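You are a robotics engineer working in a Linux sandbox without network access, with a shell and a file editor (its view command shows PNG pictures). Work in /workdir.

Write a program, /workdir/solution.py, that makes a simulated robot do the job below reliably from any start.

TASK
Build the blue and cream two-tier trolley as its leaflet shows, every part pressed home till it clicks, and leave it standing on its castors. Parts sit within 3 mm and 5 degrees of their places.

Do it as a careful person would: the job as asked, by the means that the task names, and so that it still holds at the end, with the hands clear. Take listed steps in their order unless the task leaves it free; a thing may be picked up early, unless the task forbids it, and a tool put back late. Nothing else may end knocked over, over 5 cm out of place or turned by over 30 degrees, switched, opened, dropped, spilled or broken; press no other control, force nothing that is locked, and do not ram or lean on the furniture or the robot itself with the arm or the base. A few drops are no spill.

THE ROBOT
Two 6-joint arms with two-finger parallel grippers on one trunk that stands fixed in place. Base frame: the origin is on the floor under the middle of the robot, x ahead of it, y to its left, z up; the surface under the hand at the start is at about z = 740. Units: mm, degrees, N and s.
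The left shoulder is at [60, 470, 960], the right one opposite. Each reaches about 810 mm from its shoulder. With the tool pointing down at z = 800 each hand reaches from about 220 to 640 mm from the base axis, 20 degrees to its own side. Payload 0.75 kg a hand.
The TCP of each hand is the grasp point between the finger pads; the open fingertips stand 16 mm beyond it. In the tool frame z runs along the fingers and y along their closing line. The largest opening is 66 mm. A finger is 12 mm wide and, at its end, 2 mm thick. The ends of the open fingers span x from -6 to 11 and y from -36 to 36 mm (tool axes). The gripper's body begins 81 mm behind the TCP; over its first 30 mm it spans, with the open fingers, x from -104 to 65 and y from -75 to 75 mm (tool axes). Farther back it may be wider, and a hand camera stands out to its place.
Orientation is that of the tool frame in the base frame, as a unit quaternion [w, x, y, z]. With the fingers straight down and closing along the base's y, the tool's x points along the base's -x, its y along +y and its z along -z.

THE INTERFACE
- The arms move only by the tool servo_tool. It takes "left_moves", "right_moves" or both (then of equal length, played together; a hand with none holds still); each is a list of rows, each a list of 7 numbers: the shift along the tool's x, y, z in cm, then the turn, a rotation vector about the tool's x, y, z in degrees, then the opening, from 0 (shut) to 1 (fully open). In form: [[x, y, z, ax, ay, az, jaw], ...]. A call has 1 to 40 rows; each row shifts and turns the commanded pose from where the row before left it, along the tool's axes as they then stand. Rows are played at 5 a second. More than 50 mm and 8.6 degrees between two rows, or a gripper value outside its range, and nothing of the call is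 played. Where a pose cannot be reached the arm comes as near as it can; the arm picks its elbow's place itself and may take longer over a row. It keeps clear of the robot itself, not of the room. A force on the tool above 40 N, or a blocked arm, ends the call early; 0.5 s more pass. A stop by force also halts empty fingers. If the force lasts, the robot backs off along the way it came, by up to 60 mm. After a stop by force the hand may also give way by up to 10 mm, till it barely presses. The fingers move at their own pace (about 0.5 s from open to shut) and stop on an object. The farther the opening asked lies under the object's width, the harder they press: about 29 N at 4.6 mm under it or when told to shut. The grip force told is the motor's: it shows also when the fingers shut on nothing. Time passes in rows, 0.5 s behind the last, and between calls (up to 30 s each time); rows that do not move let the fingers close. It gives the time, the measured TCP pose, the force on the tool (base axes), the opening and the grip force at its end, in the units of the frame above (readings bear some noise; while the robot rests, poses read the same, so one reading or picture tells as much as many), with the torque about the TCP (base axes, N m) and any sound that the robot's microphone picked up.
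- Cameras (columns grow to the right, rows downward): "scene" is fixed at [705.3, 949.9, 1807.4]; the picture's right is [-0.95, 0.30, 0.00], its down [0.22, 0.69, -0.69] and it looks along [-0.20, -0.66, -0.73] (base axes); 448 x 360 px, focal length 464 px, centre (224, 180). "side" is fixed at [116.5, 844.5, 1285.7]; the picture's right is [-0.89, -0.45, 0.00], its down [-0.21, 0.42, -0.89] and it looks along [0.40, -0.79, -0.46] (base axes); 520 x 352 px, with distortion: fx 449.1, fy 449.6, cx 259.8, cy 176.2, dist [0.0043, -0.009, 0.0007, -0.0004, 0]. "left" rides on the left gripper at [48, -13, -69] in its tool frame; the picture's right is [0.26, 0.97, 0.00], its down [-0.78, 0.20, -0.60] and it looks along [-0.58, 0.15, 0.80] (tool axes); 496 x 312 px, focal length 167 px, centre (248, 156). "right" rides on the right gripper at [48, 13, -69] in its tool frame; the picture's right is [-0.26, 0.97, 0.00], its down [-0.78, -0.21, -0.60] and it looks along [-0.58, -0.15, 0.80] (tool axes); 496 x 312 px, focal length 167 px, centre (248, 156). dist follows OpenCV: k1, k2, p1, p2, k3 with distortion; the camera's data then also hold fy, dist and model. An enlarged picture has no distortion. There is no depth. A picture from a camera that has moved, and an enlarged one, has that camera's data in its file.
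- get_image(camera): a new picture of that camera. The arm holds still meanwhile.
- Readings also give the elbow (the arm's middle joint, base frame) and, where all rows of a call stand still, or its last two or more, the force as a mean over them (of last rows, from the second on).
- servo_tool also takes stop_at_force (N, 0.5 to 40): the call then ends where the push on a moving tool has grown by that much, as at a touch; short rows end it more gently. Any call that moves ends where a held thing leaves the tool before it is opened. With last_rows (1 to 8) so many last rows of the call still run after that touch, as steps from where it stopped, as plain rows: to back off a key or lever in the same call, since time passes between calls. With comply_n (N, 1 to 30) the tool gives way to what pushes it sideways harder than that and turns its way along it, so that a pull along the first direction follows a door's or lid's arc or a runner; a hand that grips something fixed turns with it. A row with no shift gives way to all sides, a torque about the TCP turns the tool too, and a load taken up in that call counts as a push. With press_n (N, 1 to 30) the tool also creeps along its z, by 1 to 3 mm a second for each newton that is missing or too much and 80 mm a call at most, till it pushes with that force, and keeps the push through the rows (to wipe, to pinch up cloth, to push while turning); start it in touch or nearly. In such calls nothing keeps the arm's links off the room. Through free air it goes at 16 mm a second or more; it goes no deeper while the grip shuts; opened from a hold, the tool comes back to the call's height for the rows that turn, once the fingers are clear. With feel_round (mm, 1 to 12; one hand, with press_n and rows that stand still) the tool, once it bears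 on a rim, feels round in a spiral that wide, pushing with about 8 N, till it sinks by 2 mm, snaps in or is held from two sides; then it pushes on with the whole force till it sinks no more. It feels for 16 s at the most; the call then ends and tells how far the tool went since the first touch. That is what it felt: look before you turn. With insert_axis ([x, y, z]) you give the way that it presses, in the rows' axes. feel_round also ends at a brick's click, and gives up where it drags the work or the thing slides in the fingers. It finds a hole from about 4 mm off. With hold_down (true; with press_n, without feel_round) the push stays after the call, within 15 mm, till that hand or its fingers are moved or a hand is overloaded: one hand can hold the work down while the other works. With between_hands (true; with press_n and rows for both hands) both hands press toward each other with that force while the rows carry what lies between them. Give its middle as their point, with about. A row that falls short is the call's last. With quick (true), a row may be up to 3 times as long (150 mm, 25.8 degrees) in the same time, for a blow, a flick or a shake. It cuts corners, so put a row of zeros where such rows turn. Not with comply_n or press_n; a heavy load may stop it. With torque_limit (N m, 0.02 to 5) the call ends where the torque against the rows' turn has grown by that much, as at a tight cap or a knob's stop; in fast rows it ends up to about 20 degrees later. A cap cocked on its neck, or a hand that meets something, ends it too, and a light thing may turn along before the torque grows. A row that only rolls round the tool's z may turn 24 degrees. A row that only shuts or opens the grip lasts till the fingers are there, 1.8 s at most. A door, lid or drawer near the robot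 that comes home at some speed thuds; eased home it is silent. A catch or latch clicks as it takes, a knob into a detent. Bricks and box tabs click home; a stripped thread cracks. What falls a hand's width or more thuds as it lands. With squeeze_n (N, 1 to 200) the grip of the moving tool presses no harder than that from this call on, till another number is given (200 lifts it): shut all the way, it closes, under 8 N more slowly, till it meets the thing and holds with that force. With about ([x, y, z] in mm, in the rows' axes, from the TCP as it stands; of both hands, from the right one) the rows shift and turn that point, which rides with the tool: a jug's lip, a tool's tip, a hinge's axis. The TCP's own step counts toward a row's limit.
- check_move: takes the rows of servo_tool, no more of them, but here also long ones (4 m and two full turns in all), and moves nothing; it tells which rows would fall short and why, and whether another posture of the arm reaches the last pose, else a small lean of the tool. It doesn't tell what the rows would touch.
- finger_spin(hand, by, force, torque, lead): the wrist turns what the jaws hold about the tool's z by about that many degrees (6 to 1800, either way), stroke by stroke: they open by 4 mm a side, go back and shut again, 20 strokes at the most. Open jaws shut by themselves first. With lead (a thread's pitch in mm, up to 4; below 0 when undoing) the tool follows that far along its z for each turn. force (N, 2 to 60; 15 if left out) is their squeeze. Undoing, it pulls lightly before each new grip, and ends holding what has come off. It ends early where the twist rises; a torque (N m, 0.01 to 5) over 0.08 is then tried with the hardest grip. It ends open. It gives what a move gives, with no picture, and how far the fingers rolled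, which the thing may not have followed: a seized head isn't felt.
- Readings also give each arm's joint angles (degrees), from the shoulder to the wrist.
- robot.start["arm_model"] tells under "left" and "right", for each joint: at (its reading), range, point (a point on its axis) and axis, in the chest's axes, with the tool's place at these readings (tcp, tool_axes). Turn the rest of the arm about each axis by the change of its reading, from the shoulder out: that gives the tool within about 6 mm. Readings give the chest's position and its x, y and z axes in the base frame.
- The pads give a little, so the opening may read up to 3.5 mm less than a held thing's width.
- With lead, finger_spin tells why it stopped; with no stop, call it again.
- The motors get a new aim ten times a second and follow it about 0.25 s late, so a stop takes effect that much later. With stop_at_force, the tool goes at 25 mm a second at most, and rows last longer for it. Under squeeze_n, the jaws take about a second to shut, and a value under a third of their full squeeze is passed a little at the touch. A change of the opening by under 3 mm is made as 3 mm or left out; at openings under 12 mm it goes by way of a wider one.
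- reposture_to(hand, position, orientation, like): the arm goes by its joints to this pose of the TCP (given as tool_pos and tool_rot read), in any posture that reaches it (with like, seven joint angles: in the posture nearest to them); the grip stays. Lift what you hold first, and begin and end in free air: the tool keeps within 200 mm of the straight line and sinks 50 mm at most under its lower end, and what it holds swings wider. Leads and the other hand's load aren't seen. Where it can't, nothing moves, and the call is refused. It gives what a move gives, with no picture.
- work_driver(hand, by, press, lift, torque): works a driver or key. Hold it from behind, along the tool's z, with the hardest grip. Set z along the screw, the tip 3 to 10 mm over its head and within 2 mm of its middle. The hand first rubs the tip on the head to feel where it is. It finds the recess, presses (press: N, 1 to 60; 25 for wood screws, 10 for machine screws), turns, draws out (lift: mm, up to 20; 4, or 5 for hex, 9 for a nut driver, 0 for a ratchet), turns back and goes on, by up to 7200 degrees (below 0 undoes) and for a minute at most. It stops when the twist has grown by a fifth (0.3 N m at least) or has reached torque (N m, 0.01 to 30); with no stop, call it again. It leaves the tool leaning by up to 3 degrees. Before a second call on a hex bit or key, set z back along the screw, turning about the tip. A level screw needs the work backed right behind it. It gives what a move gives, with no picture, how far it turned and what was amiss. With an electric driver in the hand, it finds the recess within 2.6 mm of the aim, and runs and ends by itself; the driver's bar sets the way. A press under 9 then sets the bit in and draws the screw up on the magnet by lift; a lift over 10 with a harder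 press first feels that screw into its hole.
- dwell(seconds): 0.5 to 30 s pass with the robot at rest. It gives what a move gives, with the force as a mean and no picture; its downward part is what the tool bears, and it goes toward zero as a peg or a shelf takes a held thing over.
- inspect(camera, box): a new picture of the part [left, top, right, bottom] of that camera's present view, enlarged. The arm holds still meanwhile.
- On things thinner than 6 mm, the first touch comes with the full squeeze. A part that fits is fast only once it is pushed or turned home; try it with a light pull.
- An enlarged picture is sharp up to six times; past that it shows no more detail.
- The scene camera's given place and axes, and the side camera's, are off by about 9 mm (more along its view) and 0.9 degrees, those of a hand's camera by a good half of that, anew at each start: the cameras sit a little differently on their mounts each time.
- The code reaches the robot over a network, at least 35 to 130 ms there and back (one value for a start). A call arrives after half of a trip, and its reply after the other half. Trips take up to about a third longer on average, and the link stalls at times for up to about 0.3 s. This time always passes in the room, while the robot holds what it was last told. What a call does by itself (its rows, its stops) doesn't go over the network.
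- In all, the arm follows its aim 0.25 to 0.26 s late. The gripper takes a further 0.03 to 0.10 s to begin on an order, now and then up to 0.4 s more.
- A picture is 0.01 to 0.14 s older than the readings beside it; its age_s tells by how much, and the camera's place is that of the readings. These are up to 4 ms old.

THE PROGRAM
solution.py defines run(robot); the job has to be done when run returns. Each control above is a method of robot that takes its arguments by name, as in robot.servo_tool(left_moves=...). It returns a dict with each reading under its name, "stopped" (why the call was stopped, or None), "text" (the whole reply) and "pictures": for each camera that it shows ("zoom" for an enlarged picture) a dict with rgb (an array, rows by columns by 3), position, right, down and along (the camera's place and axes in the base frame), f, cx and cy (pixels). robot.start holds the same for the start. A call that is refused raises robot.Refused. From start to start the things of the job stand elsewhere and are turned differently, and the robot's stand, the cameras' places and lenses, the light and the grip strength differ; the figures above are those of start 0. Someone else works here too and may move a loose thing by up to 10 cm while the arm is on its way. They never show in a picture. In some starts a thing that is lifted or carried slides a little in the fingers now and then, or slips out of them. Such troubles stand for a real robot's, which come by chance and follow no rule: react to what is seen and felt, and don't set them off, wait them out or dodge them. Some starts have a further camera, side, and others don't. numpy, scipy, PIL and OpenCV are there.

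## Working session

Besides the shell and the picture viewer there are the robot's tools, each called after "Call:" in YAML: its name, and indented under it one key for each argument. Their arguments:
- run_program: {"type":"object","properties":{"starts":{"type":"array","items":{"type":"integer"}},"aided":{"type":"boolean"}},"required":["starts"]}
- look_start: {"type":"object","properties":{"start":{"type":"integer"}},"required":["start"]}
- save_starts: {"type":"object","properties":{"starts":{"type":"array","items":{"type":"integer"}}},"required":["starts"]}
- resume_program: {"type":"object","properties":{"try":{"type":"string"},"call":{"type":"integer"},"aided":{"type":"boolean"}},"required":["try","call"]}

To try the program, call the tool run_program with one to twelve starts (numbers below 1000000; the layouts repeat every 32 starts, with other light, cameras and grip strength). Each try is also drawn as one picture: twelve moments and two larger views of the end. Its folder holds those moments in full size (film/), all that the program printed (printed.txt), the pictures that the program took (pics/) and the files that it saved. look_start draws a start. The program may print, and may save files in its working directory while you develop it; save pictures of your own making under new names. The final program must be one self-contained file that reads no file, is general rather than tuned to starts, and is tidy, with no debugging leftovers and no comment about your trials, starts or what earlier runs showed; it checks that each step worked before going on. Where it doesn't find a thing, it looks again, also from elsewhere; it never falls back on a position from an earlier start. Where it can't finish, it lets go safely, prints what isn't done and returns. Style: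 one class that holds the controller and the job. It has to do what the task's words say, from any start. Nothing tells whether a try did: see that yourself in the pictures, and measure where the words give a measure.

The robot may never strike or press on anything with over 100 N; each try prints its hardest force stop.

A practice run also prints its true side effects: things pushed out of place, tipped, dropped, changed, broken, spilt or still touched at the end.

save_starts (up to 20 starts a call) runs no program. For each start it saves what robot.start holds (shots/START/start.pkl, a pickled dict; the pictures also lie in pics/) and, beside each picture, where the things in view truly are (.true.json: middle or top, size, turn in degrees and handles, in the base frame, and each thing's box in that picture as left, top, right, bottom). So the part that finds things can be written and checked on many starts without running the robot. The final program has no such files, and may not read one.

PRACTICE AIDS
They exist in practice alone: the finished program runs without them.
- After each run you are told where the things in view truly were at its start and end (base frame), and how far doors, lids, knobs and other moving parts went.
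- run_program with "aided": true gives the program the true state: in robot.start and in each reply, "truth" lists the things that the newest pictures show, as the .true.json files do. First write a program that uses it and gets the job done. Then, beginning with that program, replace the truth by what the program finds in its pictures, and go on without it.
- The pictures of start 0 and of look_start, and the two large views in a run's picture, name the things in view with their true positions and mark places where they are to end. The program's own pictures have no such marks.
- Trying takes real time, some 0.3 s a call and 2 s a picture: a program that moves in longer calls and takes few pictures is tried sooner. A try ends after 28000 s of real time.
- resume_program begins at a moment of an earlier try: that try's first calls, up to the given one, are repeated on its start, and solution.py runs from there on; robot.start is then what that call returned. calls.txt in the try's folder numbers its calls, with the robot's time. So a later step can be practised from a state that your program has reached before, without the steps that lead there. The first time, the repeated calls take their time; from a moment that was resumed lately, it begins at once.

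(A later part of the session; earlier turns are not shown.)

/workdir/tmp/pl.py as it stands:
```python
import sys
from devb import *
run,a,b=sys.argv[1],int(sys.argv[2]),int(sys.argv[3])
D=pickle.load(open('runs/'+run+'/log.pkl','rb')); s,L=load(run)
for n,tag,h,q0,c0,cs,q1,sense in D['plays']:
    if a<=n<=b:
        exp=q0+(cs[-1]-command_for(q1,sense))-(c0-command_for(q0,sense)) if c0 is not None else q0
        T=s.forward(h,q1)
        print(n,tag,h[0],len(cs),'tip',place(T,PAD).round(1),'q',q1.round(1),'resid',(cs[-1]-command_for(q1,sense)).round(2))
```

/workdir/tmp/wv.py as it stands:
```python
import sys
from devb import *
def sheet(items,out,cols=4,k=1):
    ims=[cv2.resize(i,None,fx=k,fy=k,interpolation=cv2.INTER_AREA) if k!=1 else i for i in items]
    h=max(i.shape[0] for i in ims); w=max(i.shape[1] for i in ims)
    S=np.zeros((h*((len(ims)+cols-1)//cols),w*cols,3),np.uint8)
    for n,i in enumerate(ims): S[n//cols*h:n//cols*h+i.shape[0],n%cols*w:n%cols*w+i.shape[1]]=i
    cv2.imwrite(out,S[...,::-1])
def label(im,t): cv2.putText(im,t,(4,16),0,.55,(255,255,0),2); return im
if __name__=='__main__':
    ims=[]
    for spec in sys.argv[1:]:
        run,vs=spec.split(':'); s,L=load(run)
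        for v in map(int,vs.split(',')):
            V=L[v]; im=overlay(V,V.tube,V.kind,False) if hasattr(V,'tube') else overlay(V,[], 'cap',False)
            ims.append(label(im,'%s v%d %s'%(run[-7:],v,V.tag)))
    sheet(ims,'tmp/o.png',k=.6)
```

```bash
cd /workdir; cat src/50_control.py
```

```text
class TrolleyBuilder:
    """The controller of both arms and the job."""

    def __init__(self, robot):
        self.robot, self.reading = robot, robot.start
        self.arms = {hand: Record(
            shoulder=np.add(robot.start["arm_model"][hand]["point"][1], robot.start["chest position"]),
            offsets=np.zeros(6), base=np.eye(4), eye=camera_mount(hand), command=None, sense=np.ones(6),
            opening=OPENING, hold=None, inside=None, escape=None, load=NO_LOAD,
            gain=np.ones(3, np.float32)) for hand in HANDS}
        self.focal = robot.start["pictures"]["left"]["f"]
        self.solids, self.trays, self.parts = {"platform": box(np.eye(4), PLATFORM)}, {}, {}
        self.fitted = {kind: set() for kind in SHAPES}
        for hand, arm in self.arms.items():
            arm.base = shift(arm.shoulder)
            self.solids[hand] = box(shift(arm.shoulder - 100 * Z), [200, 200, 260])
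        self.snaps, self.stacked, self.site, self.spots = 0, False, None, None
        self.relays, self.awkward = [], []  # where parts were laid down, and where they could not be reached
        self.misses = []  # where a hold failed, and which
        self.random, self.retries = np.random.default_rng(0), 0

    @staticmethod
    def expect(condition, trouble):
        if not condition:
            raise RuntimeError(trouble)

    # ------------------------------------------------------------ readings and kinematics

    def call(self, control, **arguments):
        self.reading = getattr(self.robot, control)(**arguments)
        for line in self.reading["text"].splitlines():
            if line.startswith("heard"):
                self.snaps += line.count("snap") + line.count("click") - line.count("pop")
        return not self.reading["stopped"]

    def joints(self, hand):
        """The joint readings, sharpened by the finer reading of the tool's place."""
        q = np.delete(self.reading[hand + "_joint angles"], 2) * JOINT_SIGN[hand]
        miss = self.reading[hand + "_tool_pos"] - self.arms[hand].shoulder - chain(q)[2][:3, 3]
        return q + np.linalg.pinv(jacobian(q, np.zeros(3)), 1e-2) @ miss

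    def forward(self, hand, q):
        arm = self.arms[hand]
        return arm.base @ chain(q + arm.offsets)[2]

    def pose(self, hand):
        return self.forward(hand, self.joints(hand))

    def width(self, hand):
        return self.reading[hand + "_grip_width"]

    def inverse(self, hand, T, near=None):
        """Joint angles for tool poses, with the wrist nearest to a posture; nan where there are none."""
        arm = self.arms[hand]
        near = self.joints(hand) if near is None else near
        both = np.array([unchain(inv(arm.base) @ T, flip) - arm.offsets for flip in (1, -1)])
        both[~allowed(both)] = np.nan
        way = np.nan_to_num(np.abs(both - near).sum(-1), nan=np.inf)
        return np.where((way[0] <= way[1])[..., None], both[0], both[1])

    # ------------------------------------------------------------ room

    def body(self, hand, q, opening=None, load=None):
        """Centres and radii of the spheres that cover the forearm, the hand and its load."""
        arm = self.arms[hand]
        spheres = np.r_[hand_spheres(hand, self.width(hand) if opening is None else opening),
                        arm.load if load is None else load]
        elbow, wrist, T = chain(q + arm.offsets)
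        along = np.linspace(0, 1, 7)[:, None]
        forearm = place(arm.base, wrist[..., None, :] * (1 - along) + elbow[..., None, :] * along)
        return (np.concatenate([place(arm.base @ T, spheres[:, :3]), forearm], -2),
                np.r_[spheres[:, 3], np.full(7, 45)])

    def room(self, hand, q, opening=None, load=None, ignore=(), more=None):
        """The gap that each posture leaves to the table, the things on it, the other arm and more solids."""
        gap = np.full(len(q), -np.inf)
        valid = ~np.isnan(q).any(-1)
        if not valid.any():
            return gap
        centres, radii = self.body(hand, q[valid], opening, load)
        least = np.full(centres.shape[:2], 100.0) if "table" in ignore else centres[..., 2] - TABLE + 3
        low, high = centres.min(0), centres.max(0)
        for name, solid in {**self.solids, **(more or {})}.items():
            close = box_distance(solid, (low + high) / 2) - norm(high - low) / 2 - radii < 30
            if name not in ignore and close.any():
                least[:, close] = np.minimum(least[:, close], box_distance(solid, centres[:, close]))
        if "arm" not in ignore:
            others, sizes = self.body(OTHER[hand], self.joints(OTHER[hand]))
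            apart, index = cKDTree(others).query(centres[:, ::3], distance_upper_bound=150)
            least[:, ::3] = np.minimum(least[:, ::3], apart - np.r_[sizes, 0][index] - 25)
        gap[valid] = np.minimum((least - radii).min(-1), 30)
        return gap

    def way_room(self, hand, a, b, margin):
        """Whether the straight way between two postures is free; its ends may be tighter."""
        steps = int(np.abs((b - a) * [3, 3, 2, 1, 1, 0.7]).max() / 4) + 3
        gap = self.room(hand, np.linspace(a, b, steps))
        ramp = np.arange(steps) * 2.0
        return (gap >= np.minimum(margin, np.minimum(gap[0] + ramp, gap[-1] + ramp[::-1]) - 2)).all()

    def detours(self, hand, q, margin):
        """Postures in free air that the arm can go to straight from q."""
        T = self.forward(hand, q)
        x, y, z, back = grid((0, -50), (0, 70 * SIDE[hand]), (0, 50, 140), (0, 90))[:, 1:]
        moves = frame(p=np.c_[x, y, z]) @ T @ shift(-np.outer(back, Z))
        if margin < 10:
            moves = np.r_[moves, shift(self.random.normal(size=(30, 3)) * 35) @ T @ frame(rot(self.random.normal(size=(30, 3)) * 10))]
        options = np.r_[self.inverse(hand, moves, q), [self.home(hand)],
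                        q + self.random.normal(size=(20, 6)) * [15, 15, 15, 20, 25, 20] - [0, 20, 0, 0, 0, 0]]
        options = options[allowed(options) & (np.abs(options[:, 4]) > 10) & (self.room(hand, options) > margin / 2)]
        return [via for via in options if self.way_room(hand, q, via, margin)]

    def route(self, hand, start, goal):
        """Postures that lead to the goal through free air, or None. It grows ways from both ends until two meet."""
        outward, inward, tried = [[start]], [[goal]], set()
        for margin in np.repeat([12, 6, 2, -2], 4):
            lengths = [np.array([norm(np.diff(way, axis=0)).sum() for way in ways]) for ways in (outward, inward)]
            gaps = norm(np.array([way[-1] for way in outward])[:, None] - [way[-1] for way in inward])
            order = zip(*np.unravel_index(np.argsort(np.add.outer(*lengths) + 1.2 * gaps, axis=None), gaps.shape))
            for a, b in [pair for pair in order if (*pair, margin) not in tried][:80]:
                tried.add((a, b, margin))
                if self.way_room(hand, outward[a][-1], inward[b][-1], margin):
                    return outward[a][1:] + inward[b][::-1]
            for ways in (outward, inward):
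                way = ways[self.random.integers(len(ways))]
                ways += [way + [via] for via in self.detours(hand, way[-1], margin)]
        return None

    def effort(self, hand, ways):
        """The strain of following each way, a row of tool poses, with the better bend of the wrist."""
        arm = self.arms[hand]
        return np.min([strain(unchain(inv(arm.base) @ ways, flip) - arm.offsets).max(-1) for flip in (1, -1)], 0)

    def plan(self, hand, ways, cost=0, margin=0, **room):
        """The best of several ways, each a row of tool poses, that the arm can follow; or None.

        The more often a step has failed, the more chance has a say.
        """
        arm = self.arms[hand]
        q = np.concatenate([unchain(inv(arm.base) @ ways, flip) - arm.offsets for flip in (1, -1)])
        cost = (np.tile(cost + 7 * self.retries * self.random.random(len(ways)), 2) + strain(q).max(1)
                + 0.02 * np.abs(q[:, 0] - self.joints(hand)).sum(1))
        cost[np.isnan(cost) | (np.abs(q - np.roll(q, 1, 1))[:, 1:] > 50).any((1, 2))] = np.inf
        order, best = np.argsort(cost)[:np.isfinite(cost).sum()], None
        for some in np.array_split(order, len(order) * q.shape[1] // 150 + 1):
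            if len(some) == 0 or (best and cost[some[0]] > best.cost):
                break
            gap = self.room(hand, q[some].reshape(-1, 6), **room).reshape(len(some), -1) - margin
            tight = 20 * np.exp(-np.abs(gap.min(1)) / 3) + 20 * np.exp(-np.abs(gap[:, 0]) / 5)
            total = np.where(gap.min(1) > 0, cost[some] + tight, np.inf)
            i = some[total.argmin()]
            if total.min() < (best.cost if best else np.inf):
                best = Record(hand=hand, index=i % len(ways), poses=ways[i % len(ways)], q=q[i], cost=total.min())
        return best

    # ------------------------------------------------------------ motion

    @staticmethod
    def home(hand):
        return np.array([-15.0 * SIDE[hand], -25, 105, 0, 85, 0])

    def swing(self, hand, q):
        """Goes straight through joint space, and so learns again what the arm is commanded to."""
        arm = self.arms[hand]
        sense = np.tanh((q - self.joints(hand)) / 0.3)
        command = command_for(q, sense)
        T = chain(command)[2]
        done = self.call("reposture_to", hand=hand, position=(T[:3, 3] + arm.shoulder).tolist(),
                         orientation=np.roll(Rotation.from_matrix(T[:3, :3]).as_quat(), 1).tolist(),
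                         like=np.insert(command * JOINT_SIGN[hand], 2, 0).tolist())
        arm.command, arm.sense = command if done else None, sense
        return done

    def travel(self, hand, goal):
        """Takes the hand through free air to a posture. False if there is no way or something stopped it."""
        pending = self.route(hand, self.joints(hand), goal)
        if not pending:
            legs = [self.route(hand, self.joints(hand), self.home(hand)), self.route(hand, self.home(hand), goal)]
            pending = all(legs) and legs[0] + legs[1]
        for _ in range(40 if pending else 0):
            try:
                if not self.swing(hand, pending[0]):
                    break
                pending.pop(0)
                if not pending:
                    return True
            except self.robot.Refused:
                start = self.joints(hand)
                share = min((0.5, 0.35, 0.65), key=lambda s: abs(start[4] + s * (pending[0] - start)[4]) < 12)
                pending.insert(0, start + share * (pending[0] - start))
        return False

    def park(self, *hands):
        """Takes the hands out of the way; if one is hemmed in, it goes after the other."""
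        for hand in hands * 2:
            if np.abs(self.joints(hand) - self.home(hand)).max() > 5:
                self.travel(hand, self.home(hand))
        self.expect(all(np.abs(self.joints(hand) - self.home(hand)).max() < 10 for hand in hands), "an arm is hemmed in")

    def play(self, commands, **options):
        """Plays equally long lists of joint commands, each from the arm's present one. False if stopped."""
        q = np.array([[self.arms[hand].command, *commands[hand]] for hand in commands])
        needed = np.r_[True, (np.abs(np.diff(q, axis=1))[..., :3] > 0.1).any((0, 2))] | (np.arange(q.shape[1]) % 2 == 0)
        needed[-1] = True
        aims = chain(q[:, needed])[2]
        steps = inv(aims[:, :-1]) @ aims[:, 1:]
        turns = norm(rotvec(steps[..., :3, :3].reshape(-1, 3, 3))).reshape(steps.shape[:2])
        parts = np.maximum(turns / 5, norm(steps[..., :3, 3]) / 25).max(0).astype(int) + 1
        rows = {}
        for hand, moves in zip(commands, steps):
            pieces = [np.r_[[np.eye(4)], between(np.eye(4), move, n)] for move, n in zip(moves, parts)]
            moves = np.concatenate([inv(p[:-1]) @ p[1:] for p in pieces] + [[np.eye(4)] * 2])
            rows[hand] = np.c_[moves[:, :3, 3] / 10, rotvec(moves[:, :3, :3]),
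                               np.full(len(moves), self.arms[hand].opening / OPENING)].tolist()
        done = all(self.call("servo_tool", **{h + "_moves": rows[h][first:first + 40] for h in rows}, **options)
                   for first in range(0, parts.sum() + 2, 40))
        for hand in commands:
            self.arms[hand].command = commands[hand][-1] if done else None
        return done

    def follow(self, paths, forces=None, point=None, **options):
        """Takes one or both hands through equally long lists of poses. False if the call was stopped.

        With forces, a point of the tool exerts one of them at each pose. Wherever a joint turns round,
        a row of its own first takes up the joint's friction. Poses beyond the reach are drawn in.
        """
        commands = {}
        for hand, poses in paths.items():
            arm, q = self.arms[hand], self.joints(hand)
            if arm.command is None:
                self.swing(hand, q)
            last, drift = arm.command, np.clip(arm.command - command_for(q, arm.sense), -1.5, 1.5)
            commands[hand] = []
            for i, T in enumerate(inv(arm.base) @ poses):
                wrist = place(T, -HAND * Z)
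                T = shift(unit(wrist) * min(REACH - norm(wrist), 0)) @ T
                goal = min((unchain(T, flip) - arm.offsets for flip in (1, -1)), key=lambda g: np.abs(g - q).sum())
                sense = np.where(np.abs(goal - q) > STILL, np.sign(goal - q), arm.sense)
                load = 0 if forces is None else torques(goal + arm.offsets, point, forces[i])
                before, after = command_for(goal, arm.sense, load) + drift, command_for(goal, sense, load) + drift
                commands[hand] += [last + after - before, after]
                last, q, arm.sense = after, goal, sense
        return self.play(commands, **options)

    def glide(self, goals, step=10, **options):
        """Moves one or both hands along straight lines, by about step mm a row."""
        ways = [inv(self.pose(hand)) @ T for hand, T in goals.items()]
        n = int(max(max(norm(T[:3, 3]) / step, norm(rotvec(T[:3, :3])) / 4) for T in ways)) + 1
        return self.follow({hand: between(self.pose(hand), T, n) for hand, T in goals.items()}, **options)

    def eased(self, hand, T, point, weights):
        """A pose that brings a point of the tool to its place at T, and spares the stiff joints a reversal.

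        The weights tell how many mm a degree about each of the tool's axes is worth.
        """
        q = self.joints(hand)
        moves = inv(self.pose(hand)) @ np.r_[self.forward(hand, q + 0.01 * np.eye(6)), [T]]
        effects = np.c_[place(moves, point) - point, rotvec(moves[:, :3, :3]) * weights]
        options = []
        for free in product((1, 0), repeat=3):
            J = effects[:6].T / 0.01 * [*free, 1, 1, 1]
            change = np.linalg.solve(J.T @ J + 0.02 * np.eye(6), J.T @ effects[6])
            turned = (change * self.arms[hand].sense < -STILL)[:3]
            options.append((norm(J @ change - effects[6]) ** 2 + turned @ [0.4, 1.2, 1.2], change))
        return self.forward(hand, q + min(options, key=lambda option: option[0])[1])

    def settle(self, hand, T, point=np.zeros(3), tolerance=0.4, weights=0.6):
        """Glides to a pose and corrects what is left over, unless something holds it up. False if it doesn't get there."""
        def miss():
            left = inv(T) @ self.pose(hand)
            return np.hypot(norm(place(left, point) - point), weights / 2 * norm(rotvec(left[:3, :3])))

        arm = self.arms[hand]
        if miss() > 4 and not self.glide({hand: T}, 6, comply_n=30):
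            return False
        for _ in range(5):
            if arm.command is not None and np.abs(arm.command - command_for(self.joints(hand), arm.sense))[:3].max() > 1.1:
                self.note("held up", miss())
                return miss() < 3
            if not tolerance < miss() < 15:
                break
            if not self.follow({hand: [self.eased(hand, T, point, weights)]}, comply_n=30):
                return False
        return miss() < 5

    def grip(self, hands, opening, **options):
        """Opens or shuts the fingers of a hand, or of several, to an opening in mm."""
        hands = [hands] if hands in HANDS else hands
        for hand in hands:
            self.arms[hand].opening = opening
        self.call("servo_tool", **{h + "_moves": [[0] * 6 + [opening / OPENING]] * 2 for h in hands}, **options)

    # ------------------------------------------------------------ looking

    def picture(self, hand, target=None, size=None):
        """A picture from a hand; with a target, enlarged to take in size mm around it."""
        self.call("dwell", seconds=0.5)
        q = self.joints(hand)
        T = self.forward(hand, q) @ self.arms[hand].eye
        if target is None:
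            reply = self.robot.get_image(camera=hand)
        else:
            p = place(inv(T), target)
            half = IMAGE_SIZE / 2 * np.clip(size * self.focal / p[2] / IMAGE_SIZE[1], 1 / 6, 1)
            middle = np.clip(IMAGE_SIZE / 2 + self.focal * p[:2] / p[2], half, IMAGE_SIZE - half)
            reply = self.robot.inspect(camera=hand, box=[int(v) for v in (*middle - half, *middle + half)])
        shot = reply["pictures"][hand if target is None else "zoom"]
        return Record(rgb=shot["rgb"] * self.arms[hand].gain, f=shot["f"], centre=np.array([shot["cx"], shot["cy"]]),
                      T=T, q=q, hand=hand, fingers=[(self.pose(each), self.width(each)) for each in HANDS])

    def covered(self, view, names=()):
        """The pixels that show a finger or one of the named solids."""
        mask = np.zeros(view.rgb.shape[:2], np.uint8)
        for (tool, opening), side, sections in product(view.fingers, (1, -1), zip(FINGER, FINGER[1:])):
            points = place(tool, [[x, side * (opening / 2 + y), z] for z, *span, thick in sections
                                  for x, y in product(span, (-1, thick))])
            if place(inv(view.T), points)[:, 2].max() > 40:
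                paint(mask, project(view, points))
        for name in set(names) & set(self.solids):
            ends = corners(self.solids[name], 1)
            points = (ends[:, None, None] + (ends[:, None] - ends[:, None, None]) * np.linspace(0, 1, 12)[:, None])
            points = points.reshape(-1, 3)
            points = points[place(inv(view.T), points)[:, 2] > 40]
            if len(points):
                paint(mask, project(view, points))
        return mask > 0

    def hidden(self, hand, eyes, target, ignore=()):
        """Whether a solid or the other hand stands between each eye and the target."""
        way = unit(eyes - target)[:, None] * np.arange(10, 150, 5)[:, None] + target
        centres, radii = self.body(OTHER[hand], self.joints(OTHER[hand]), load=NO_LOAD)
        blocked = (norm(way[:, :, None] - centres) < radii).any((1, 2))
        for name, solid in self.solids.items():
            if name not in ignore:
                blocked |= (box_distance(solid, way) < 4).any(1)
        return blocked

    def viewpoints(self, hand, target, distance, direction=Z, ignore=(), avoid=()):
        """Yields free postures whose camera sees the target from about that direction and distance."""
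        arm = self.arms[hand]
        bearing = heading(target - arm.shoulder)
        yaw, tilt, roll, far = grid(range(-90, 91, 30), (-30, -15, 0, 15, 30, 45, 60), (-60, -30, 0, 30, 60),
                                    (1, 1.3, 1.7))
        R = pointing(bearing + yaw, tilt, roll)
        sight = R @ unit([-0.25, 0.08 * SIDE[hand], 0.97])
        eyes = target - sight * (distance * far)[:, None]
        q = self.inverse(hand, frame(R, eyes - R @ arm.eye[:3, 3]))
        cost = (np.degrees(np.arccos(np.clip(-sight @ unit(direction), -1, 1))) + 50 * (far - 1)
                + 0.04 * np.abs(q - self.joints(hand)).sum(1) + 0.08 * np.abs(q[:, 3]) + 200 * (np.abs(q[:, 4]) < 15))
        for view in avoid:
            cost += 90 * np.clip(1 - norm(unit(view.T[:3, 3] - target) + sight) / 0.65, 0, 1)
        order = np.argsort(cost)[:np.isfinite(cost).sum()]
        for some in np.array_split(order, len(order) // 40 + 1):
            good = some[(self.room(hand, q[some]) > 20) & ~self.hidden(hand, eyes[some], target, ignore)]
            yield from q[good[:1]]

    def look(self, hand, target, distance, size=None, **wishes):
        """Goes to a viewpoint and takes a picture there; None if it gets to none."""
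        for _, q in zip(range(3), self.viewpoints(hand, np.asarray(target, float), distance, **wishes)):
            if self.travel(hand, q):
                return self.picture(hand, target if size else None, size)
        return None

    def look_round(self, count, hand, target, distance, size=None, **wishes):
        """Up to so many pictures of a target, from different sides."""
        views = []
        for _ in range(count):
            view = self.look(hand, target, distance, size, avoid=views, **wishes)
            views += [view] if view else []
        return views
```

```bash
cd /workdir; grep -n "squeeze" src/* | head; for r in 129 133 134 135; do echo "== $r"; grep -B9 -A2 "TROUBLE" runs/066_start$r/notes.txt | cut -c1-170; done
```

```text
== 129
[1105 t1558 v186] push 13 [0, 0] [-0.93 -3.    0.04] [[-2.0, 0.9, 18.1]]
[1106 t1560 v186] push 17 [0, 0] [-0.32 -3.81  0.07] [[-6.1, -0.9, 23.5]]
[1109 t1564 v186] insert cap 3 7 27.47 [ 16.61  42.15  53.12  61.1   86.19 -90.17]
[1113 t1568 v187] tray cream 111 [453.16   5.01 960.3 ] [-0. -0.  1.] 89.42
[1120 t1576 v189] watch cap 2 0.58 [0.71 0.5  0.58] [-0.  -0.3  0. ]
[1126 t1587 v189] hooked [ 0.29 -6.2  -8.48] 16.3
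[1128 t1589 v189] push 9 [0, 0] [-1.28 -2.92 -0.77] [[-4.8, -1.7, 11.3]]
[1129 t1590 v189] push 13 [0, 0] [-0.99 -3.67 -0.88] [[-6.9, -0.7, 16.8]]
[1130 t1592 v189] push 17 [0, 0] [-0.31 -3.46 -0.88] [[-7.2, -1.6, 24.2]]
[1133 t1596 v189] TROUBLE a cap didn't click
[1135 t1600 v189] lay [ 409.  -260.   746.2] 20.0 -46.15 [26.89 53.24 70.65  7.74 90.18  9.53]
[1146 t1617 v190] tray cream 108 [450.57  -3.07 960.18] [-0. -0.  1.] 89.98
== 133
[929 t1330 v167] push 9 [0, 0] [-1.07  0.98  3.31] [[-0.2, 1.2, 17.4]]
[932 t1334 v167] MARK tube 4 8
[936 t1341 v168] tray blue 128 [456.77 -30.79 777.71] [-0. -0.  1.] 90.08
[940 t1346 v169] tray cream 113 [ 410.46 -369.16  742.32] [ 0.   -0.01  1.  ] 88.37
[942 t1348 v169] cream grip 47 7.04 [ 15.25  37.94  92.58  -6.54  55.56 -69.55]
[944 t1349 v170] last look tray (49, np.float64(3.3390699428230377), array([ 0.18, -0.02,  2.48]))
[948 t1357 v170] took wall [1.5]
[949 t1357 v170] STOPPED servo_tool stopped in row 8 (right hand): the held thing left the tool; the commanded pose is now the measured one
[949 t1357 v170] TEXT ['stopped in row 8 (right hand): the held thing left the tool; the commanded pose is now the measured one']
[949 t1360 v170] TROUBLE the load slipped out of the right hand
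[957 t1371 v171] tray blue 91 [456.34 -30.05 777.67] [-0. -0.  1.] 90.03
[961 t1376 v172] tray cream 113 [ 414.7  -370.52  742.27] [-0.   -0.01  1.  ] -91.23
== 134
[556 t774 v102] last look castor 0.86 0.9 10.51 [-36.11  46.1   84.76  20.87  73.14  33.78]
[563 t784 v102] took stem [10.5]
[563 t784 v102] lift [0, 0, 0]
[564 t787 v102] meet [330.   0. 910.] [ 0.61 -0.61  0.52] 13.43 [-62.81  22.15  91.95  13.95  39.16 151.37]
[569 t798 v102] taker 10.55 [ 37.34  44.96  67.24  62.33  83.44 -23.15] [-0.14  0.32 -0.13]
[570 t800 v102] handed 29.7 [-0.14  0.15 -0.65] [ 0.28 -0.01  0.22]
[573 t806 v102] insert castor 2 16 6.01 [24.2  50.91 59.68  2.94 68.09 54.64]
[577 t812 v103] tray blue 129 [489.21 -87.74 773.94] [ 0. -0. -1.] 90.08
[584 t823 v105] watch castor 2 0.69 [-1.   0.8  0. ] [-0.  0. -0.]
[590 t832 v105] TROUBLE the castor slipped or met something
[592 t835 v105] lay [ 389.  -300.   746.2] 180.0 -25.25 [ 41.5   24.58 142.69  55.98 -37.69 -14.56]
[593 t836 v105] REFUSED reposture_to it found no way there; nothing moved [ 27.06   7.95   0.   151.83  45.08 -30.75 -18.6 ]
--
[685 t952 v130] examine cap True 1.86 [ 292.94 -254.83  749.57] [ 0.95 -0.3   0.06] [0.26 0.89 0.38]
[695 t964 v133] grasps [ 349.96 -292.25  752.15] left [('right', 'stem', 7), ('right', 'disc', 109)]
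[699 t969 v134] last look castor 0.94 0.96 127.76 [ 26.89  24.33 120.98   2.94  33.37  76.8 ]
[706 t980 v134] took stem [10.5]
[706 t980 v134] lift [12, 10, 10]
[707 t982 v134] meet [380.   0. 910.] [0.22 0.83 0.52] 14.17 [ 50.8   26.91  84.6   21.37  39.54 145.17]
[713 t994 v134] taker 13.31 [-37.95  23.98 104.34 -86.81  40.9   32.65] [-0.04  0.42 -0.35]
[714 t996 v134] handed 34.2 [-0.01  0.02 -0.23] [0.14 0.05 0.03]
[723 t1008 v136] watch castor 2 0.26 [-1.7  -0.4   1.51] [-0.   1.5 -0. ]
[723 t1008 v136] TROUBLE a part isn't where it was in the fingers
[725 t1012 v136] lay [ 449.  -300.   746.2] -160.0 -6.33 [22.3  45.57 78.5   3.74 69.89  2.37]
[736 t1031 v137] tray blue 129 [489.5  -86.93 774.15] [ 0. -0. -1.] 90.25
== 135
[1168 t1746 v201] watch cap 2 0.72 [-1.01  0.2   0.1 ] [-0.   2.1  0. ]
[1171 t1753 v201] hooked [-2.9  -1.13 -8.17] 16.3
[1173 t1754 v201] TEXT ['heard: snap']
[1173 t1756 v201] push 9 [0, 0] [ 0.04 -0.12 -0.71] [[-0.9, -0.2, 12.2]]
[1176 t1760 v201] MARK cap 3 12
[1180 t1767 v202] tray cream 97 [443.19   7.29 960.58] [-0. -0.  1.] 90.23
[1190 t1778 v205] examine cap True 1.61 [443.22 246.12 749.52] [ 0.18 -0.98 -0.04] [ 0.95  0.19 -0.23]
[1190 t1778 v205] grasps [443.22 246.12 749.52] left [('left', 'cap', 9), ('left', 'lump', 70)]
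[1194 t1784 v206] last look cap -1.0 0.0 9.46 [ -29.15   36.35   97.22   -3.61   44.56 -129.71]
[1194 t1784 v206] TROUBLE the cap has moved
[1200 t1793 v207] tray cream 96 [443.05   7.45 960.31] [-0. -0.  1.] 90.19
[1233 t1834 v215] thing None [419.51 153.98 750.  ] 440 77.17
```

```bash
cd /workdir; cat devb.py | head -120
```

```text
import sys,pickle,time,traceback,os
from main import *
np.set_printoptions(precision=2,suppress=True,linewidth=190)
class Spy:
    def __init__(s,robot): s._r=robot; s.start=robot.start; s.Refused=robot.Refused; s.calls=[]; s.truth=None; s.n=0
    def __getattr__(s,n):
        def f(**k):
            s.n+=1
            try: r=getattr(s._r,n)(**k)
            except s.Refused as e: s.n-=1; s.owner.note('REFUSED',n,e,np.array(k.get('like',0))); raise
            if r.get('pictures'): s.truth=r.get('truth')
            if r.get('stopped'): s.owner.note('STOPPED',n,r['stopped'])
            ex=[l for l in r['text'].split('\n') if n not in('get_image','inspect') and not l.startswith(('left','right','chest','t:','truth','stops so far'))]
            if ex: s.owner.note('TEXT',ex)
            return r
        return f
class Dev(TrolleyBuilder):
    def __init__(s,robot):
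        spy=Spy(robot); spy.owner=s; s.views=[]; s.plays=[]; s.tag=''; s.out=open('notes.txt','w'); s.t0=time.time()
        if robot.start['t']>0: spy.start=pickle.load(open('/workdir/shots/0/start.pkl','rb'))
        super().__init__(spy); s.reading=spy.start=robot.start
    def note(s,*a):
        if a[0]=='TROUBLE' and not isinstance(a[1],RuntimeError): a=(*a,traceback.format_exc())
        print('[%d t%.0f v%d]'%(s.robot.n,s.reading['t'],len(s.views)),*[round(float(x),2) if isinstance(x,(float,np.floating)) else x for x in a],file=s.out,flush=True)
    def picture(s,*a,**k):
        V=super().picture(*a,**k); V.truth=s.robot.truth; V.tag=next(n for n in[f.name for f in traceback.extract_stack()[-2::-1]] if n not in('look','look_round','<genexpr>')); V.n=s.robot.n; V.solids=dict(s.solids); s.views.append(V)
        if len(s.views)>75: W=s.views[-75]; W.rgb=np.clip(W.rgb+.5,0,255).astype(np.uint8); [vars(W).pop(k,0) for k in('evidence','covered','edges')]
        return V
    def play(s,commands,**k):
        pre={h:(s.joints(h),s.arms[h].command) for h in commands}; r=super().play(commands,**k)
        for h in commands: s.plays.append((s.robot.n,sys._getframe(2).f_code.co_name+'/'+sys._getframe(3).f_code.co_name,h,*pre[h],np.array(commands[h]),s.joints(h),s.arms[h].sense.copy()))
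        return r
    def state(s): return {k:v for k,v in s.__dict__.items() if k not in('robot','reading','views','out','t0','tag','plays')}
    def save(s):
        pickle.dump(dict(log=[Record(**{**{k:v for k,v in vars(V).items() if k not in('evidence','covered','edges')},'rgb':np.clip(V.rgb+.5,0,255).astype(np.uint8)}) for V in s.views],plays=s.plays,state=s.state(),start=s.robot.start),open('log.pkl','wb'))
        s.note('real %.0f s cpu %.0f s'%(time.time()-s.t0,time.process_time()))
    def mark(s,name): s.note('MARK',name,s.snaps)
def go(robot,job,cls=Dev):
    s=cls(robot)
    try: job(s)
    except Exception: s.note(traceback.format_exc()); print(traceback.format_exc()[-600:])
    finally: s.save()
def castor_truth(L,near):
    c=min((t for t in L if t['name']=='blue castor'),key=lambda t:norm(np.array(t['centre'])-near)); p=np.array(c['centre'])
    sw=min((t for t in L if 'swivel' in t['name']),key=lambda t:norm(np.array(t['pivot'])-p)); wh=[t for t in L if t['name']==sw['name'].replace('swivel','wheel')][0]
    z=unit(sw['axis']); d=np.array(wh['pivot'])-p; z=z*np.sign(z@d); x=unit(np.cross(wh['axis'],z)); x=x*np.sign(x@d)
    R=np.c_[x,np.cross(z,x),z]; return frame(R,(p-9*z+wh['pivot']-R@[8.5,0,36.3])/2)
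def load(run):
    D=pickle.load(open('/workdir/runs/'+run+'/log.pkl','rb')); s=TrolleyBuilder.__new__(TrolleyBuilder); s.__dict__.update(D['state']); s.reading=D['start']; s.awkward=[]; s.retries=0
    for V in D['log']: V.rgb=V.rgb.astype(np.float32)
    return s,D['log']
def overlay(V,T,kind,edges=True):
    im=np.clip(255*(np.clip(V.rgb,0,255)/255)**.6,0,255).astype(np.uint8).copy()
    if edges and hasattr(V,'edges'):
        for u,v in V.edges: cv2.circle(im,(int(u),int(v)),1,(0,255,0),-1)
    for T in (T if isinstance(T,list) else [T]):
        for piece in SHAPES[kind]:
            hull=cv2.convexHull(np.round((np.clip(project(V,place(T,piece)),-4000,4000)-.5)*8).astype(np.int32)); cv2.polylines(im,[hull],True,(255,0,0),1,cv2.LINE_AA,shift=3)
    return im
def resume(s,run,n):
    import glob
    keep=dict(s.solids)
    s.__dict__.update(pickle.load(open(glob.glob('/workdir/runs/%s/state_*_%d.pkl'%(run,n))[0],'rb'))); s.robot.n=n
    for k,v in keep.items(): s.solids.setdefault(k,v)
class Butter(Dev):
    "opens the fingers over the trays, to practise the recovery"
    todo={('castor',1):'blue',('castor',3):'cream',('tube',2):'blue',('cap',3):'cream',('cap',1):'cream'}
    def insert(s,hand,kind,corner,*a):
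        s.todo=dict(s.todo); tray=s.todo.pop((kind,corner),None)
        if tray:
            rng=np.random.default_rng(int(s.reading['t']*1000)); s.park(OTHER[hand])
            for _ in range(20):
                p=place(s.trays[tray],rng.uniform(-1,1,3)*[125,65,0]); p[2]=s.ground(tray)+rng.uniform(45,90)
                R=rot(rng.normal(size=3)*15)@about(2,YAWS)
                way=s.plan(hand,(frame(R,p)@inv(s.arms[hand].inside))[:,None])
                if way and way.cost<60: break
            if way:
                s.carry(hand,way.q[0]); s.note('DROP',kind,tray,p); s.grip(hand,55); s.call('dwell',seconds=1); s.grip(hand,0); raise RuntimeError('dropped for practice')
        return super().insert(hand,kind,corner,*a)
class Skew(Dev):
    "believes a castor to be tilted about its axle, to practise unjam"
    sign=1
    def watch(s,hand):
        r=super().watch(hand); arm=s.arms[hand]
        if arm.hold=='hood':
            s.sign=-s.sign; a=s.sign*(7+len(s.fitted['castor'])); arm.inside=arm.inside@turn(1,a); s.note('SKEW',a)
        return r
    def turn_over(s): raise KeyboardInterrupt
def part(s):
    try: s.build()
    except KeyboardInterrupt: pass
```

```bash
cd /workdir; grep -n "" runs/066_start129/notes.txt | awk '/pressing it home/{f=1} f' | cut -c1-170 | head -90
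```

```text
254:[1036 t1465 v175] MARK pressing it home 9
255:[1040 t1469 v176] tray cream 116 [457.39  14.48 960.55] [-0. -0.  1.] 89.52
256:[1050 t1479 v179] examine cap True 1.83 [ 321.   -278.92  749.96] [-0.14  0.99 -0.01] [-0.96 -0.13  0.24]
257:[1055 t1485 v180] last look cap 0.79 0.98 22.41 [ 49.3   33.99 111.01 -22.07  60.67 -26.77]
258:[1062 t1495 v180] took cap [16.3]
259:[1062 t1495 v180] lift [0, 0, 0]
260:[1063 t1498 v180] insert cap 3 6 20.69 [ 17.38  32.66  71.24  66.19  68.56 -90.56]
261:[1069 t1506 v181] tray cream 113 [457.32  14.63 960.12] [-0. -0.  1.] 89.59
262:[1076 t1515 v183] watch cap 2 0.65 [-0.  0.  1.] [ 0. -3.  0.]
263:[1079 t1522 v183] hooked [-2.55 -3.18 -9.18] 16.3
264:[1081 t1525 v183] push 9 [0, 0] [-0.45 -1.93 -1.11] [[-6.3, -0.3, 11.1]]
265:[1082 t1526 v183] push 13 [0, 0] [-0.22 -3.24 -1.4 ] [[-3.3, 0.2, 15.7]]
266:[1083 t1527 v183] push 17 [0, 0] [ 0.03 -3.97 -1.41] [[-2.8, -0.3, 23.3]]
267:[1086 t1532 v183] insert cap 3 6 19.06 [ 18.04  32.64  69.36  62.25  68.84 -87.15]
268:[1090 t1536 v184] tray cream 110 [454.71  10.82 960.09] [-0. -0.  1.] 89.14
269:[1097 t1544 v186] watch cap 2 0.66 [-1.1 -0.5 -0.9] [-0.   0.6 -0. ]
270:[1102 t1555 v186] hooked [ 0.67 -4.89 -7.81] 16.3
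271:[1104 t1557 v186] push 9 [0, 0] [-1.44 -1.63  0.07] [[-4.8, -0.8, 12.7]]
272:[1105 t1558 v186] push 13 [0, 0] [-0.93 -3.    0.04] [[-2.0, 0.9, 18.1]]
273:[1106 t1560 v186] push 17 [0, 0] [-0.32 -3.81  0.07] [[-6.1, -0.9, 23.5]]
274:[1109 t1564 v186] insert cap 3 7 27.47 [ 16.61  42.15  53.12  61.1   86.19 -90.17]
275:[1113 t1568 v187] tray cream 111 [453.16   5.01 960.3 ] [-0. -0.  1.] 89.42
276:[1120 t1576 v189] watch cap 2 0.58 [0.71 0.5  0.58] [-0.  -0.3  0. ]
277:[1126 t1587 v189] hooked [ 0.29 -6.2  -8.48] 16.3
278:[1128 t1589 v189] push 9 [0, 0] [-1.28 -2.92 -0.77] [[-4.8, -1.7, 11.3]]
279:[1129 t1590 v189] push 13 [0, 0] [-0.99 -3.67 -0.88] [[-6.9, -0.7, 16.8]]
280:[1130 t1592 v189] push 17 [0, 0] [-0.31 -3.46 -0.88] [[-7.2, -1.6, 24.2]]
281:[1133 t1596 v189] TROUBLE a cap didn't click
282:[1135 t1600 v189] lay [ 409.  -260.   746.2] 20.0 -46.15 [26.89 53.24 70.65  7.74 90.18  9.53]
283:[1146 t1617 v190] tray cream 108 [450.57  -3.07 960.18] [-0. -0.  1.] 89.98
284:[1192 t1671 v203] capped 0 2 -0.96
285:[1198 t1678 v205] capped 1 2 -0.91
286:[1205 t1686 v207] capped 2 2 -0.99
287:[1211 t1693 v209] capped 3 2 -0.78
288:[1214 t1695 v210] tray cream 140 [450.46  -3.6  960.18] [-0.  0.  1.] 89.93
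289:[1225 t1706 v213] examine cap True 1.91 [ 323.09 -212.36  749.58] [0.16 0.99 0.03] [-0.98  0.16 -0.05]
290:[1225 t1706 v213] grasps [ 323.09 -212.36  749.58] right [('right', 'cap', 21), ('right', 'lump', 82)]
291:[1229 t1712 v214] last look cap 0.72 0.98 21.06 [ 23.16  29.05 138.41 -65.22 -37.52  19.25]
292:[1234 t1721 v214] took cap [16.3]
293:[1234 t1721 v214] lift [0, 0, 0]
294:[1235 t1723 v214] lay [ 389.  -380.   746.2] 60.0 -50.35 [ -9.81  27.95 139.47 -78.74 -38.94  20.87]
295:[1249 t1742 v217] examine cap True 1.77 [ 385.08 -383.25  750.4 ] [0.42 0.8  0.42] [-0.84  0.52 -0.15]
296:[1253 t1747 v218] last look cap 0.87 0.98 11.77 [ 26.94  43.63  95.73 -18.43  78.11 -19.4 ]
297:[1258 t1755 v218] took cap [16.3]
298:[1258 t1755 v218] lift [0, 0, 0]
299:[1259 t1757 v218] insert cap 3 4 12.36 [ 29.04  29.33  60.5   15.95  70.42 -29.19]
300:[1265 t1764 v219] tray cream 113 [450.5   -2.67 960.04] [-0. -0.  1.] 90.08
301:[1272 t1772 v221] watch cap 2 0.72 [1.  0.5 0.5] [0.  2.1 0. ]
302:[1274 t1779 v221] hooked [-2.16 -3.39 -8.87] 16.3
303:[1276 t1780 v221] TEXT ['heard: snap']
304:[1276 t1781 v221] push 9 [0, 0] [-0.63 -2.75 -1.78] [[-2.6, -0.8, 9.5]]
305:[1279 t1786 v221] MARK cap 1 10
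306:[1282 t1788 v222] tray cream 138 [449.71  -8.2  959.93] [-0.  0.  1.] 89.3
307:[1292 t1798 v225] examine cap True 1.88 [286.2  287.32 750.47] [0.46 0.89 0.03] [-0.89  0.46  0.03]
308:[1296 t1804 v226] last look cap 0.78 0.95 126.91 [-31.83  16.99 138.73 -30.45  20.36 123.57]
309:[1303 t1815 v226] took cap [16.7]
310:[1303 t1815 v226] lift [0, 0, 0]
311:[1304 t1817 v226] insert cap 1 17 22.86 [-15.32  45.4   61.65 -79.22  86.01 -70.18]
312:[1304 t1817 v226] REFUSED reposture_to it found no way there; nothing moved [ 7.05 38.19  0.   69.61 86.15 93.63 47.01]
313:[1310 t1825 v227] tray cream 122 [450.07  -7.98 960.03] [-0.  0.  1.] 89.31
314:[1317 t1833 v229] watch cap 2 0.57 [-0.69  0.    0.09] [-0.  -0.9  0. ]
315:[1324 t1846 v229] hooked [-1.64  3.06 -8.4 ] 16.7
316:[1326 t1847 v229] TEXT ['heard: snap']
317:[1326 t1848 v229] push 9 [0, 0] [-1.46  0.61 -1.56] [[-4.0, 0.9, 15.2]]
318:[1329 t1852 v229] MARK cap 2 11
319:[1333 t1857 v230] tray cream 124 [445.65  -4.62 959.96] [-0.  0.  1.] 89.14
320:[1344 t1867 v233] examine cap True 1.89 [ 406.22 -254.31  749.71] [0.92 0.38 0.09] [-0.38  0.93 -0.04]
321:[1349 t1873 v234] last look cap 0.82 0.98 22.17 [28.44 47.87 78.74  6.48 79.89  8.76]
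322:[1356 t1883 v234] took cap [16.3]
323:[1356 t1883 v234] lift [0, 0, 0]
324:[1357 t1886 v234] insert cap 2 21 17.95 [ 66.85  28.82  77.4  -50.61 102.47 118.86]
325:[1363 t1893 v235] tray cream 111 [446.    -4.31 960.64] [-0. -0.  1.] 89.16
326:[1370 t1902 v237] watch cap 2 0.66 [ 2.23  0.   -2.3 ] [-0.   1.2 -0. ]
327:[1377 t1915 v237] hooked [-5.21  0.22 -8.17] 16.3
328:[1379 t1917 v237] push 9 [0, 0] [-1.95 -0.51 -0.8 ] [[0.7, -1.5, 15.8]]
329:[1380 t1917 v237] TEXT ['heard: snap']
330:[1380 t1918 v237] push 13 [0, 0] [-3.45  0.93 -1.41] [[-0.4, -3.5, 19.1]]
331:[1383 t1922 v237] MARK cap 3 12
332:[1386 t1925 v238] tray cream 114 [441.34  -6.72 959.96] [-0. -0.  1.] 88.11
333:[1396 t1935 v241] examine cap True 1.7 [449.49 390.66 749.16] [ 0.51 -0.86 -0.01] [0.85 0.51 0.14]
334:[1400 t1940 v242] last look cap 0.76 0.97 13.57 [ -23.6    50.62   79.17   21.92   83.84 -150.17]
335:[1407 t1950 v242] took cap [16.3]
336:[1407 t1950 v242] lift [0, 0, 0]
337:[1408 t1953 v242] insert cap 0 15 14.08 [-27.76  25.4   78.09 -47.2   93.42 -65.22]
338:[1408 t1953 v242] REFUSED reposture_to it found no way there; nothing moved [25.46 11.27  0.   80.49 55.01 89.59 54.54]
339:[1414 t1960 v243] tray cream 122 [441.24  -6.64 960.03] [-0.  0.  1.] 88.01
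340:[1421 t1968 v245] watch cap 2 0.59 [ 0.47  0.2  -0.47] [ 0.  3. -0.]
341:[1427 t1980 v245] hooked [ 0.39  6.54 -8.47] 16.3
342:[1429 t1980 v245] TEXT ['heard: snap']
343:[1429 t1982 v245] push 9 [0, 0] [-0.46  1.91 -1.25] [[-4.4, 1.4, 12.6]]
```

```bash
cd /workdir; ./py tmp/pl.py 066_start134 584 592; ./py tmp/wv.py 066_start129:183,184,185,187,188 066_start134:103,104,134,135; grep -n -i "castor" runs/066_start134/notes.txt | sed -n 25,50p | cut -c1-150
```

```text
585 glide/settle r 14 tip [ 560.6 -234.6  793.9] q [23.9 39.8 80.1  3.8 43.7 54.1] resid [ 0.05  0.09  0.01 -0.41  0.05 -0.04]
586 settle/insert r 2 tip [ 563.6 -235.   803.1] q [23.9 38.9 79.9  3.2 44.  54.1] resid [-0.02  0.04  0.2  -0.25  0.3  -0.12]
587 settle/insert r 2 tip [ 561.5 -237.5  802.6] q [23.9 38.9 79.8  2.8 44.9 54.2] resid [-0.01  0.05  0.24  0.17 -0.06 -0.15]
588 settle/insert r 2 tip [ 561.1 -235.8  803.1] q [23.9 38.9 79.8  3.4 44.9 54.2] resid [-0.01  0.07  0.3   0.   -0.36 -0.2 ]
589 settle/insert r 2 tip [ 564.7 -235.1  804.4] q [23.9 38.9 79.8  3.2 44.  54.2] resid [ 0.02  0.1   0.33  0.04  0.4  -0.24]
590 settle/insert r 2 tip [ 558.1 -238.1  798.4] q [23.9 38.8 81.1  3.3 43.8 54.1] resid [ 0.04 -0.   -0.17  0.08  0.15 -0.27]
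591 glide/let_go l 2 tip [ 328.9  398.3 1101.7] q [-15.  -25.1 105.1   0.1  84.9   0.1] resid [-0.02  0.06 -0.1  -0.12  0.12 -0.1 ]
592 glide/free_hands r 8 tip [ 559.  -236.8  839. ] q [23.8 35.3 78.7  3.6 49.7 53.5] resid [ 0.06 -0.24  0.42 -0.25 -0.28  0.38]
121:[530 t737 v98] last look castor 0.74 0.92 34.65 [ -25.77   31.45  106.64   -1.02   42.5  -136.89]
125:[552 t768 v101] examine castor True 1.83 [431.09 305.17 754.73] [-0.11  0.84  0.53] [-0.99 -0.12 -0.01]
126:[556 t774 v102] last look castor 0.86 0.9 10.51 [-36.11  46.1   84.76  20.87  73.14  33.78]
132:[573 t806 v102] insert castor 2 16 6.01 [24.2  50.91 59.68  2.94 68.09 54.64]
134:[584 t823 v105] watch castor 2 0.69 [-1.   0.8  0. ] [-0.  0. -0.]
135:[590 t832 v105] TROUBLE the castor slipped or met something
147:[667 t931 v124] examine castor True 1.79 [ 349.96 -292.25  752.15] [-0.65  0.76 -0.  ] [-0.02 -0.02  1.  ]
151:[699 t969 v134] last look castor 0.94 0.96 127.76 [ 26.89  24.33 120.98   2.94  33.37  76.8 ]
157:[723 t1008 v136] watch castor 2 0.26 [-1.7  -0.4   1.51] [-0.   1.5 -0. ]
166:[796 t1103 v155] examine castor True 1.94 [ 454.75 -304.58  754.77] [-0.76 -0.4   0.51] [ 0.48 -0.88  0.02]
168:[800 t1109 v156] last look castor 0.9 0.98 143.09 [22.97 50.6  71.47  1.43 76.55 -3.87]
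176:[839 t1170 v159] examine castor True 1.73 [437.79 332.52 751.78] [-0.99  0.12 -0.03] [-0.03  0.03  1.  ]
178:[843 t1175 v160] last look castor 0.94 0.99 36.08 [-17.14  35.88  97.84  -2.38  51.77 -11.09]
182:[868 t1211 v163] examine castor True 1.91 [333.14  44.16 754.93] [ 0.02 -0.86  0.52] [1.   0.03 0.01]
183:[872 t1216 v164] last look castor 0.83 0.93 21.29 [-50.11  36.26 101.03 -25.99  29.73  57.7 ]
189:[896 t1255 v164] insert castor 2 15 10.05 [24.16 52.5  56.85  2.71 69.24 69.67]
191:[907 t1271 v167] watch castor 2 0.69 [ 1.   1.  -1.3] [0.  0.6 0. ]
196:[920 t1292 v167] MARK castor 4 4
209:[1000 t1397 v185] took fitted castor [22.5, 22.5]
```

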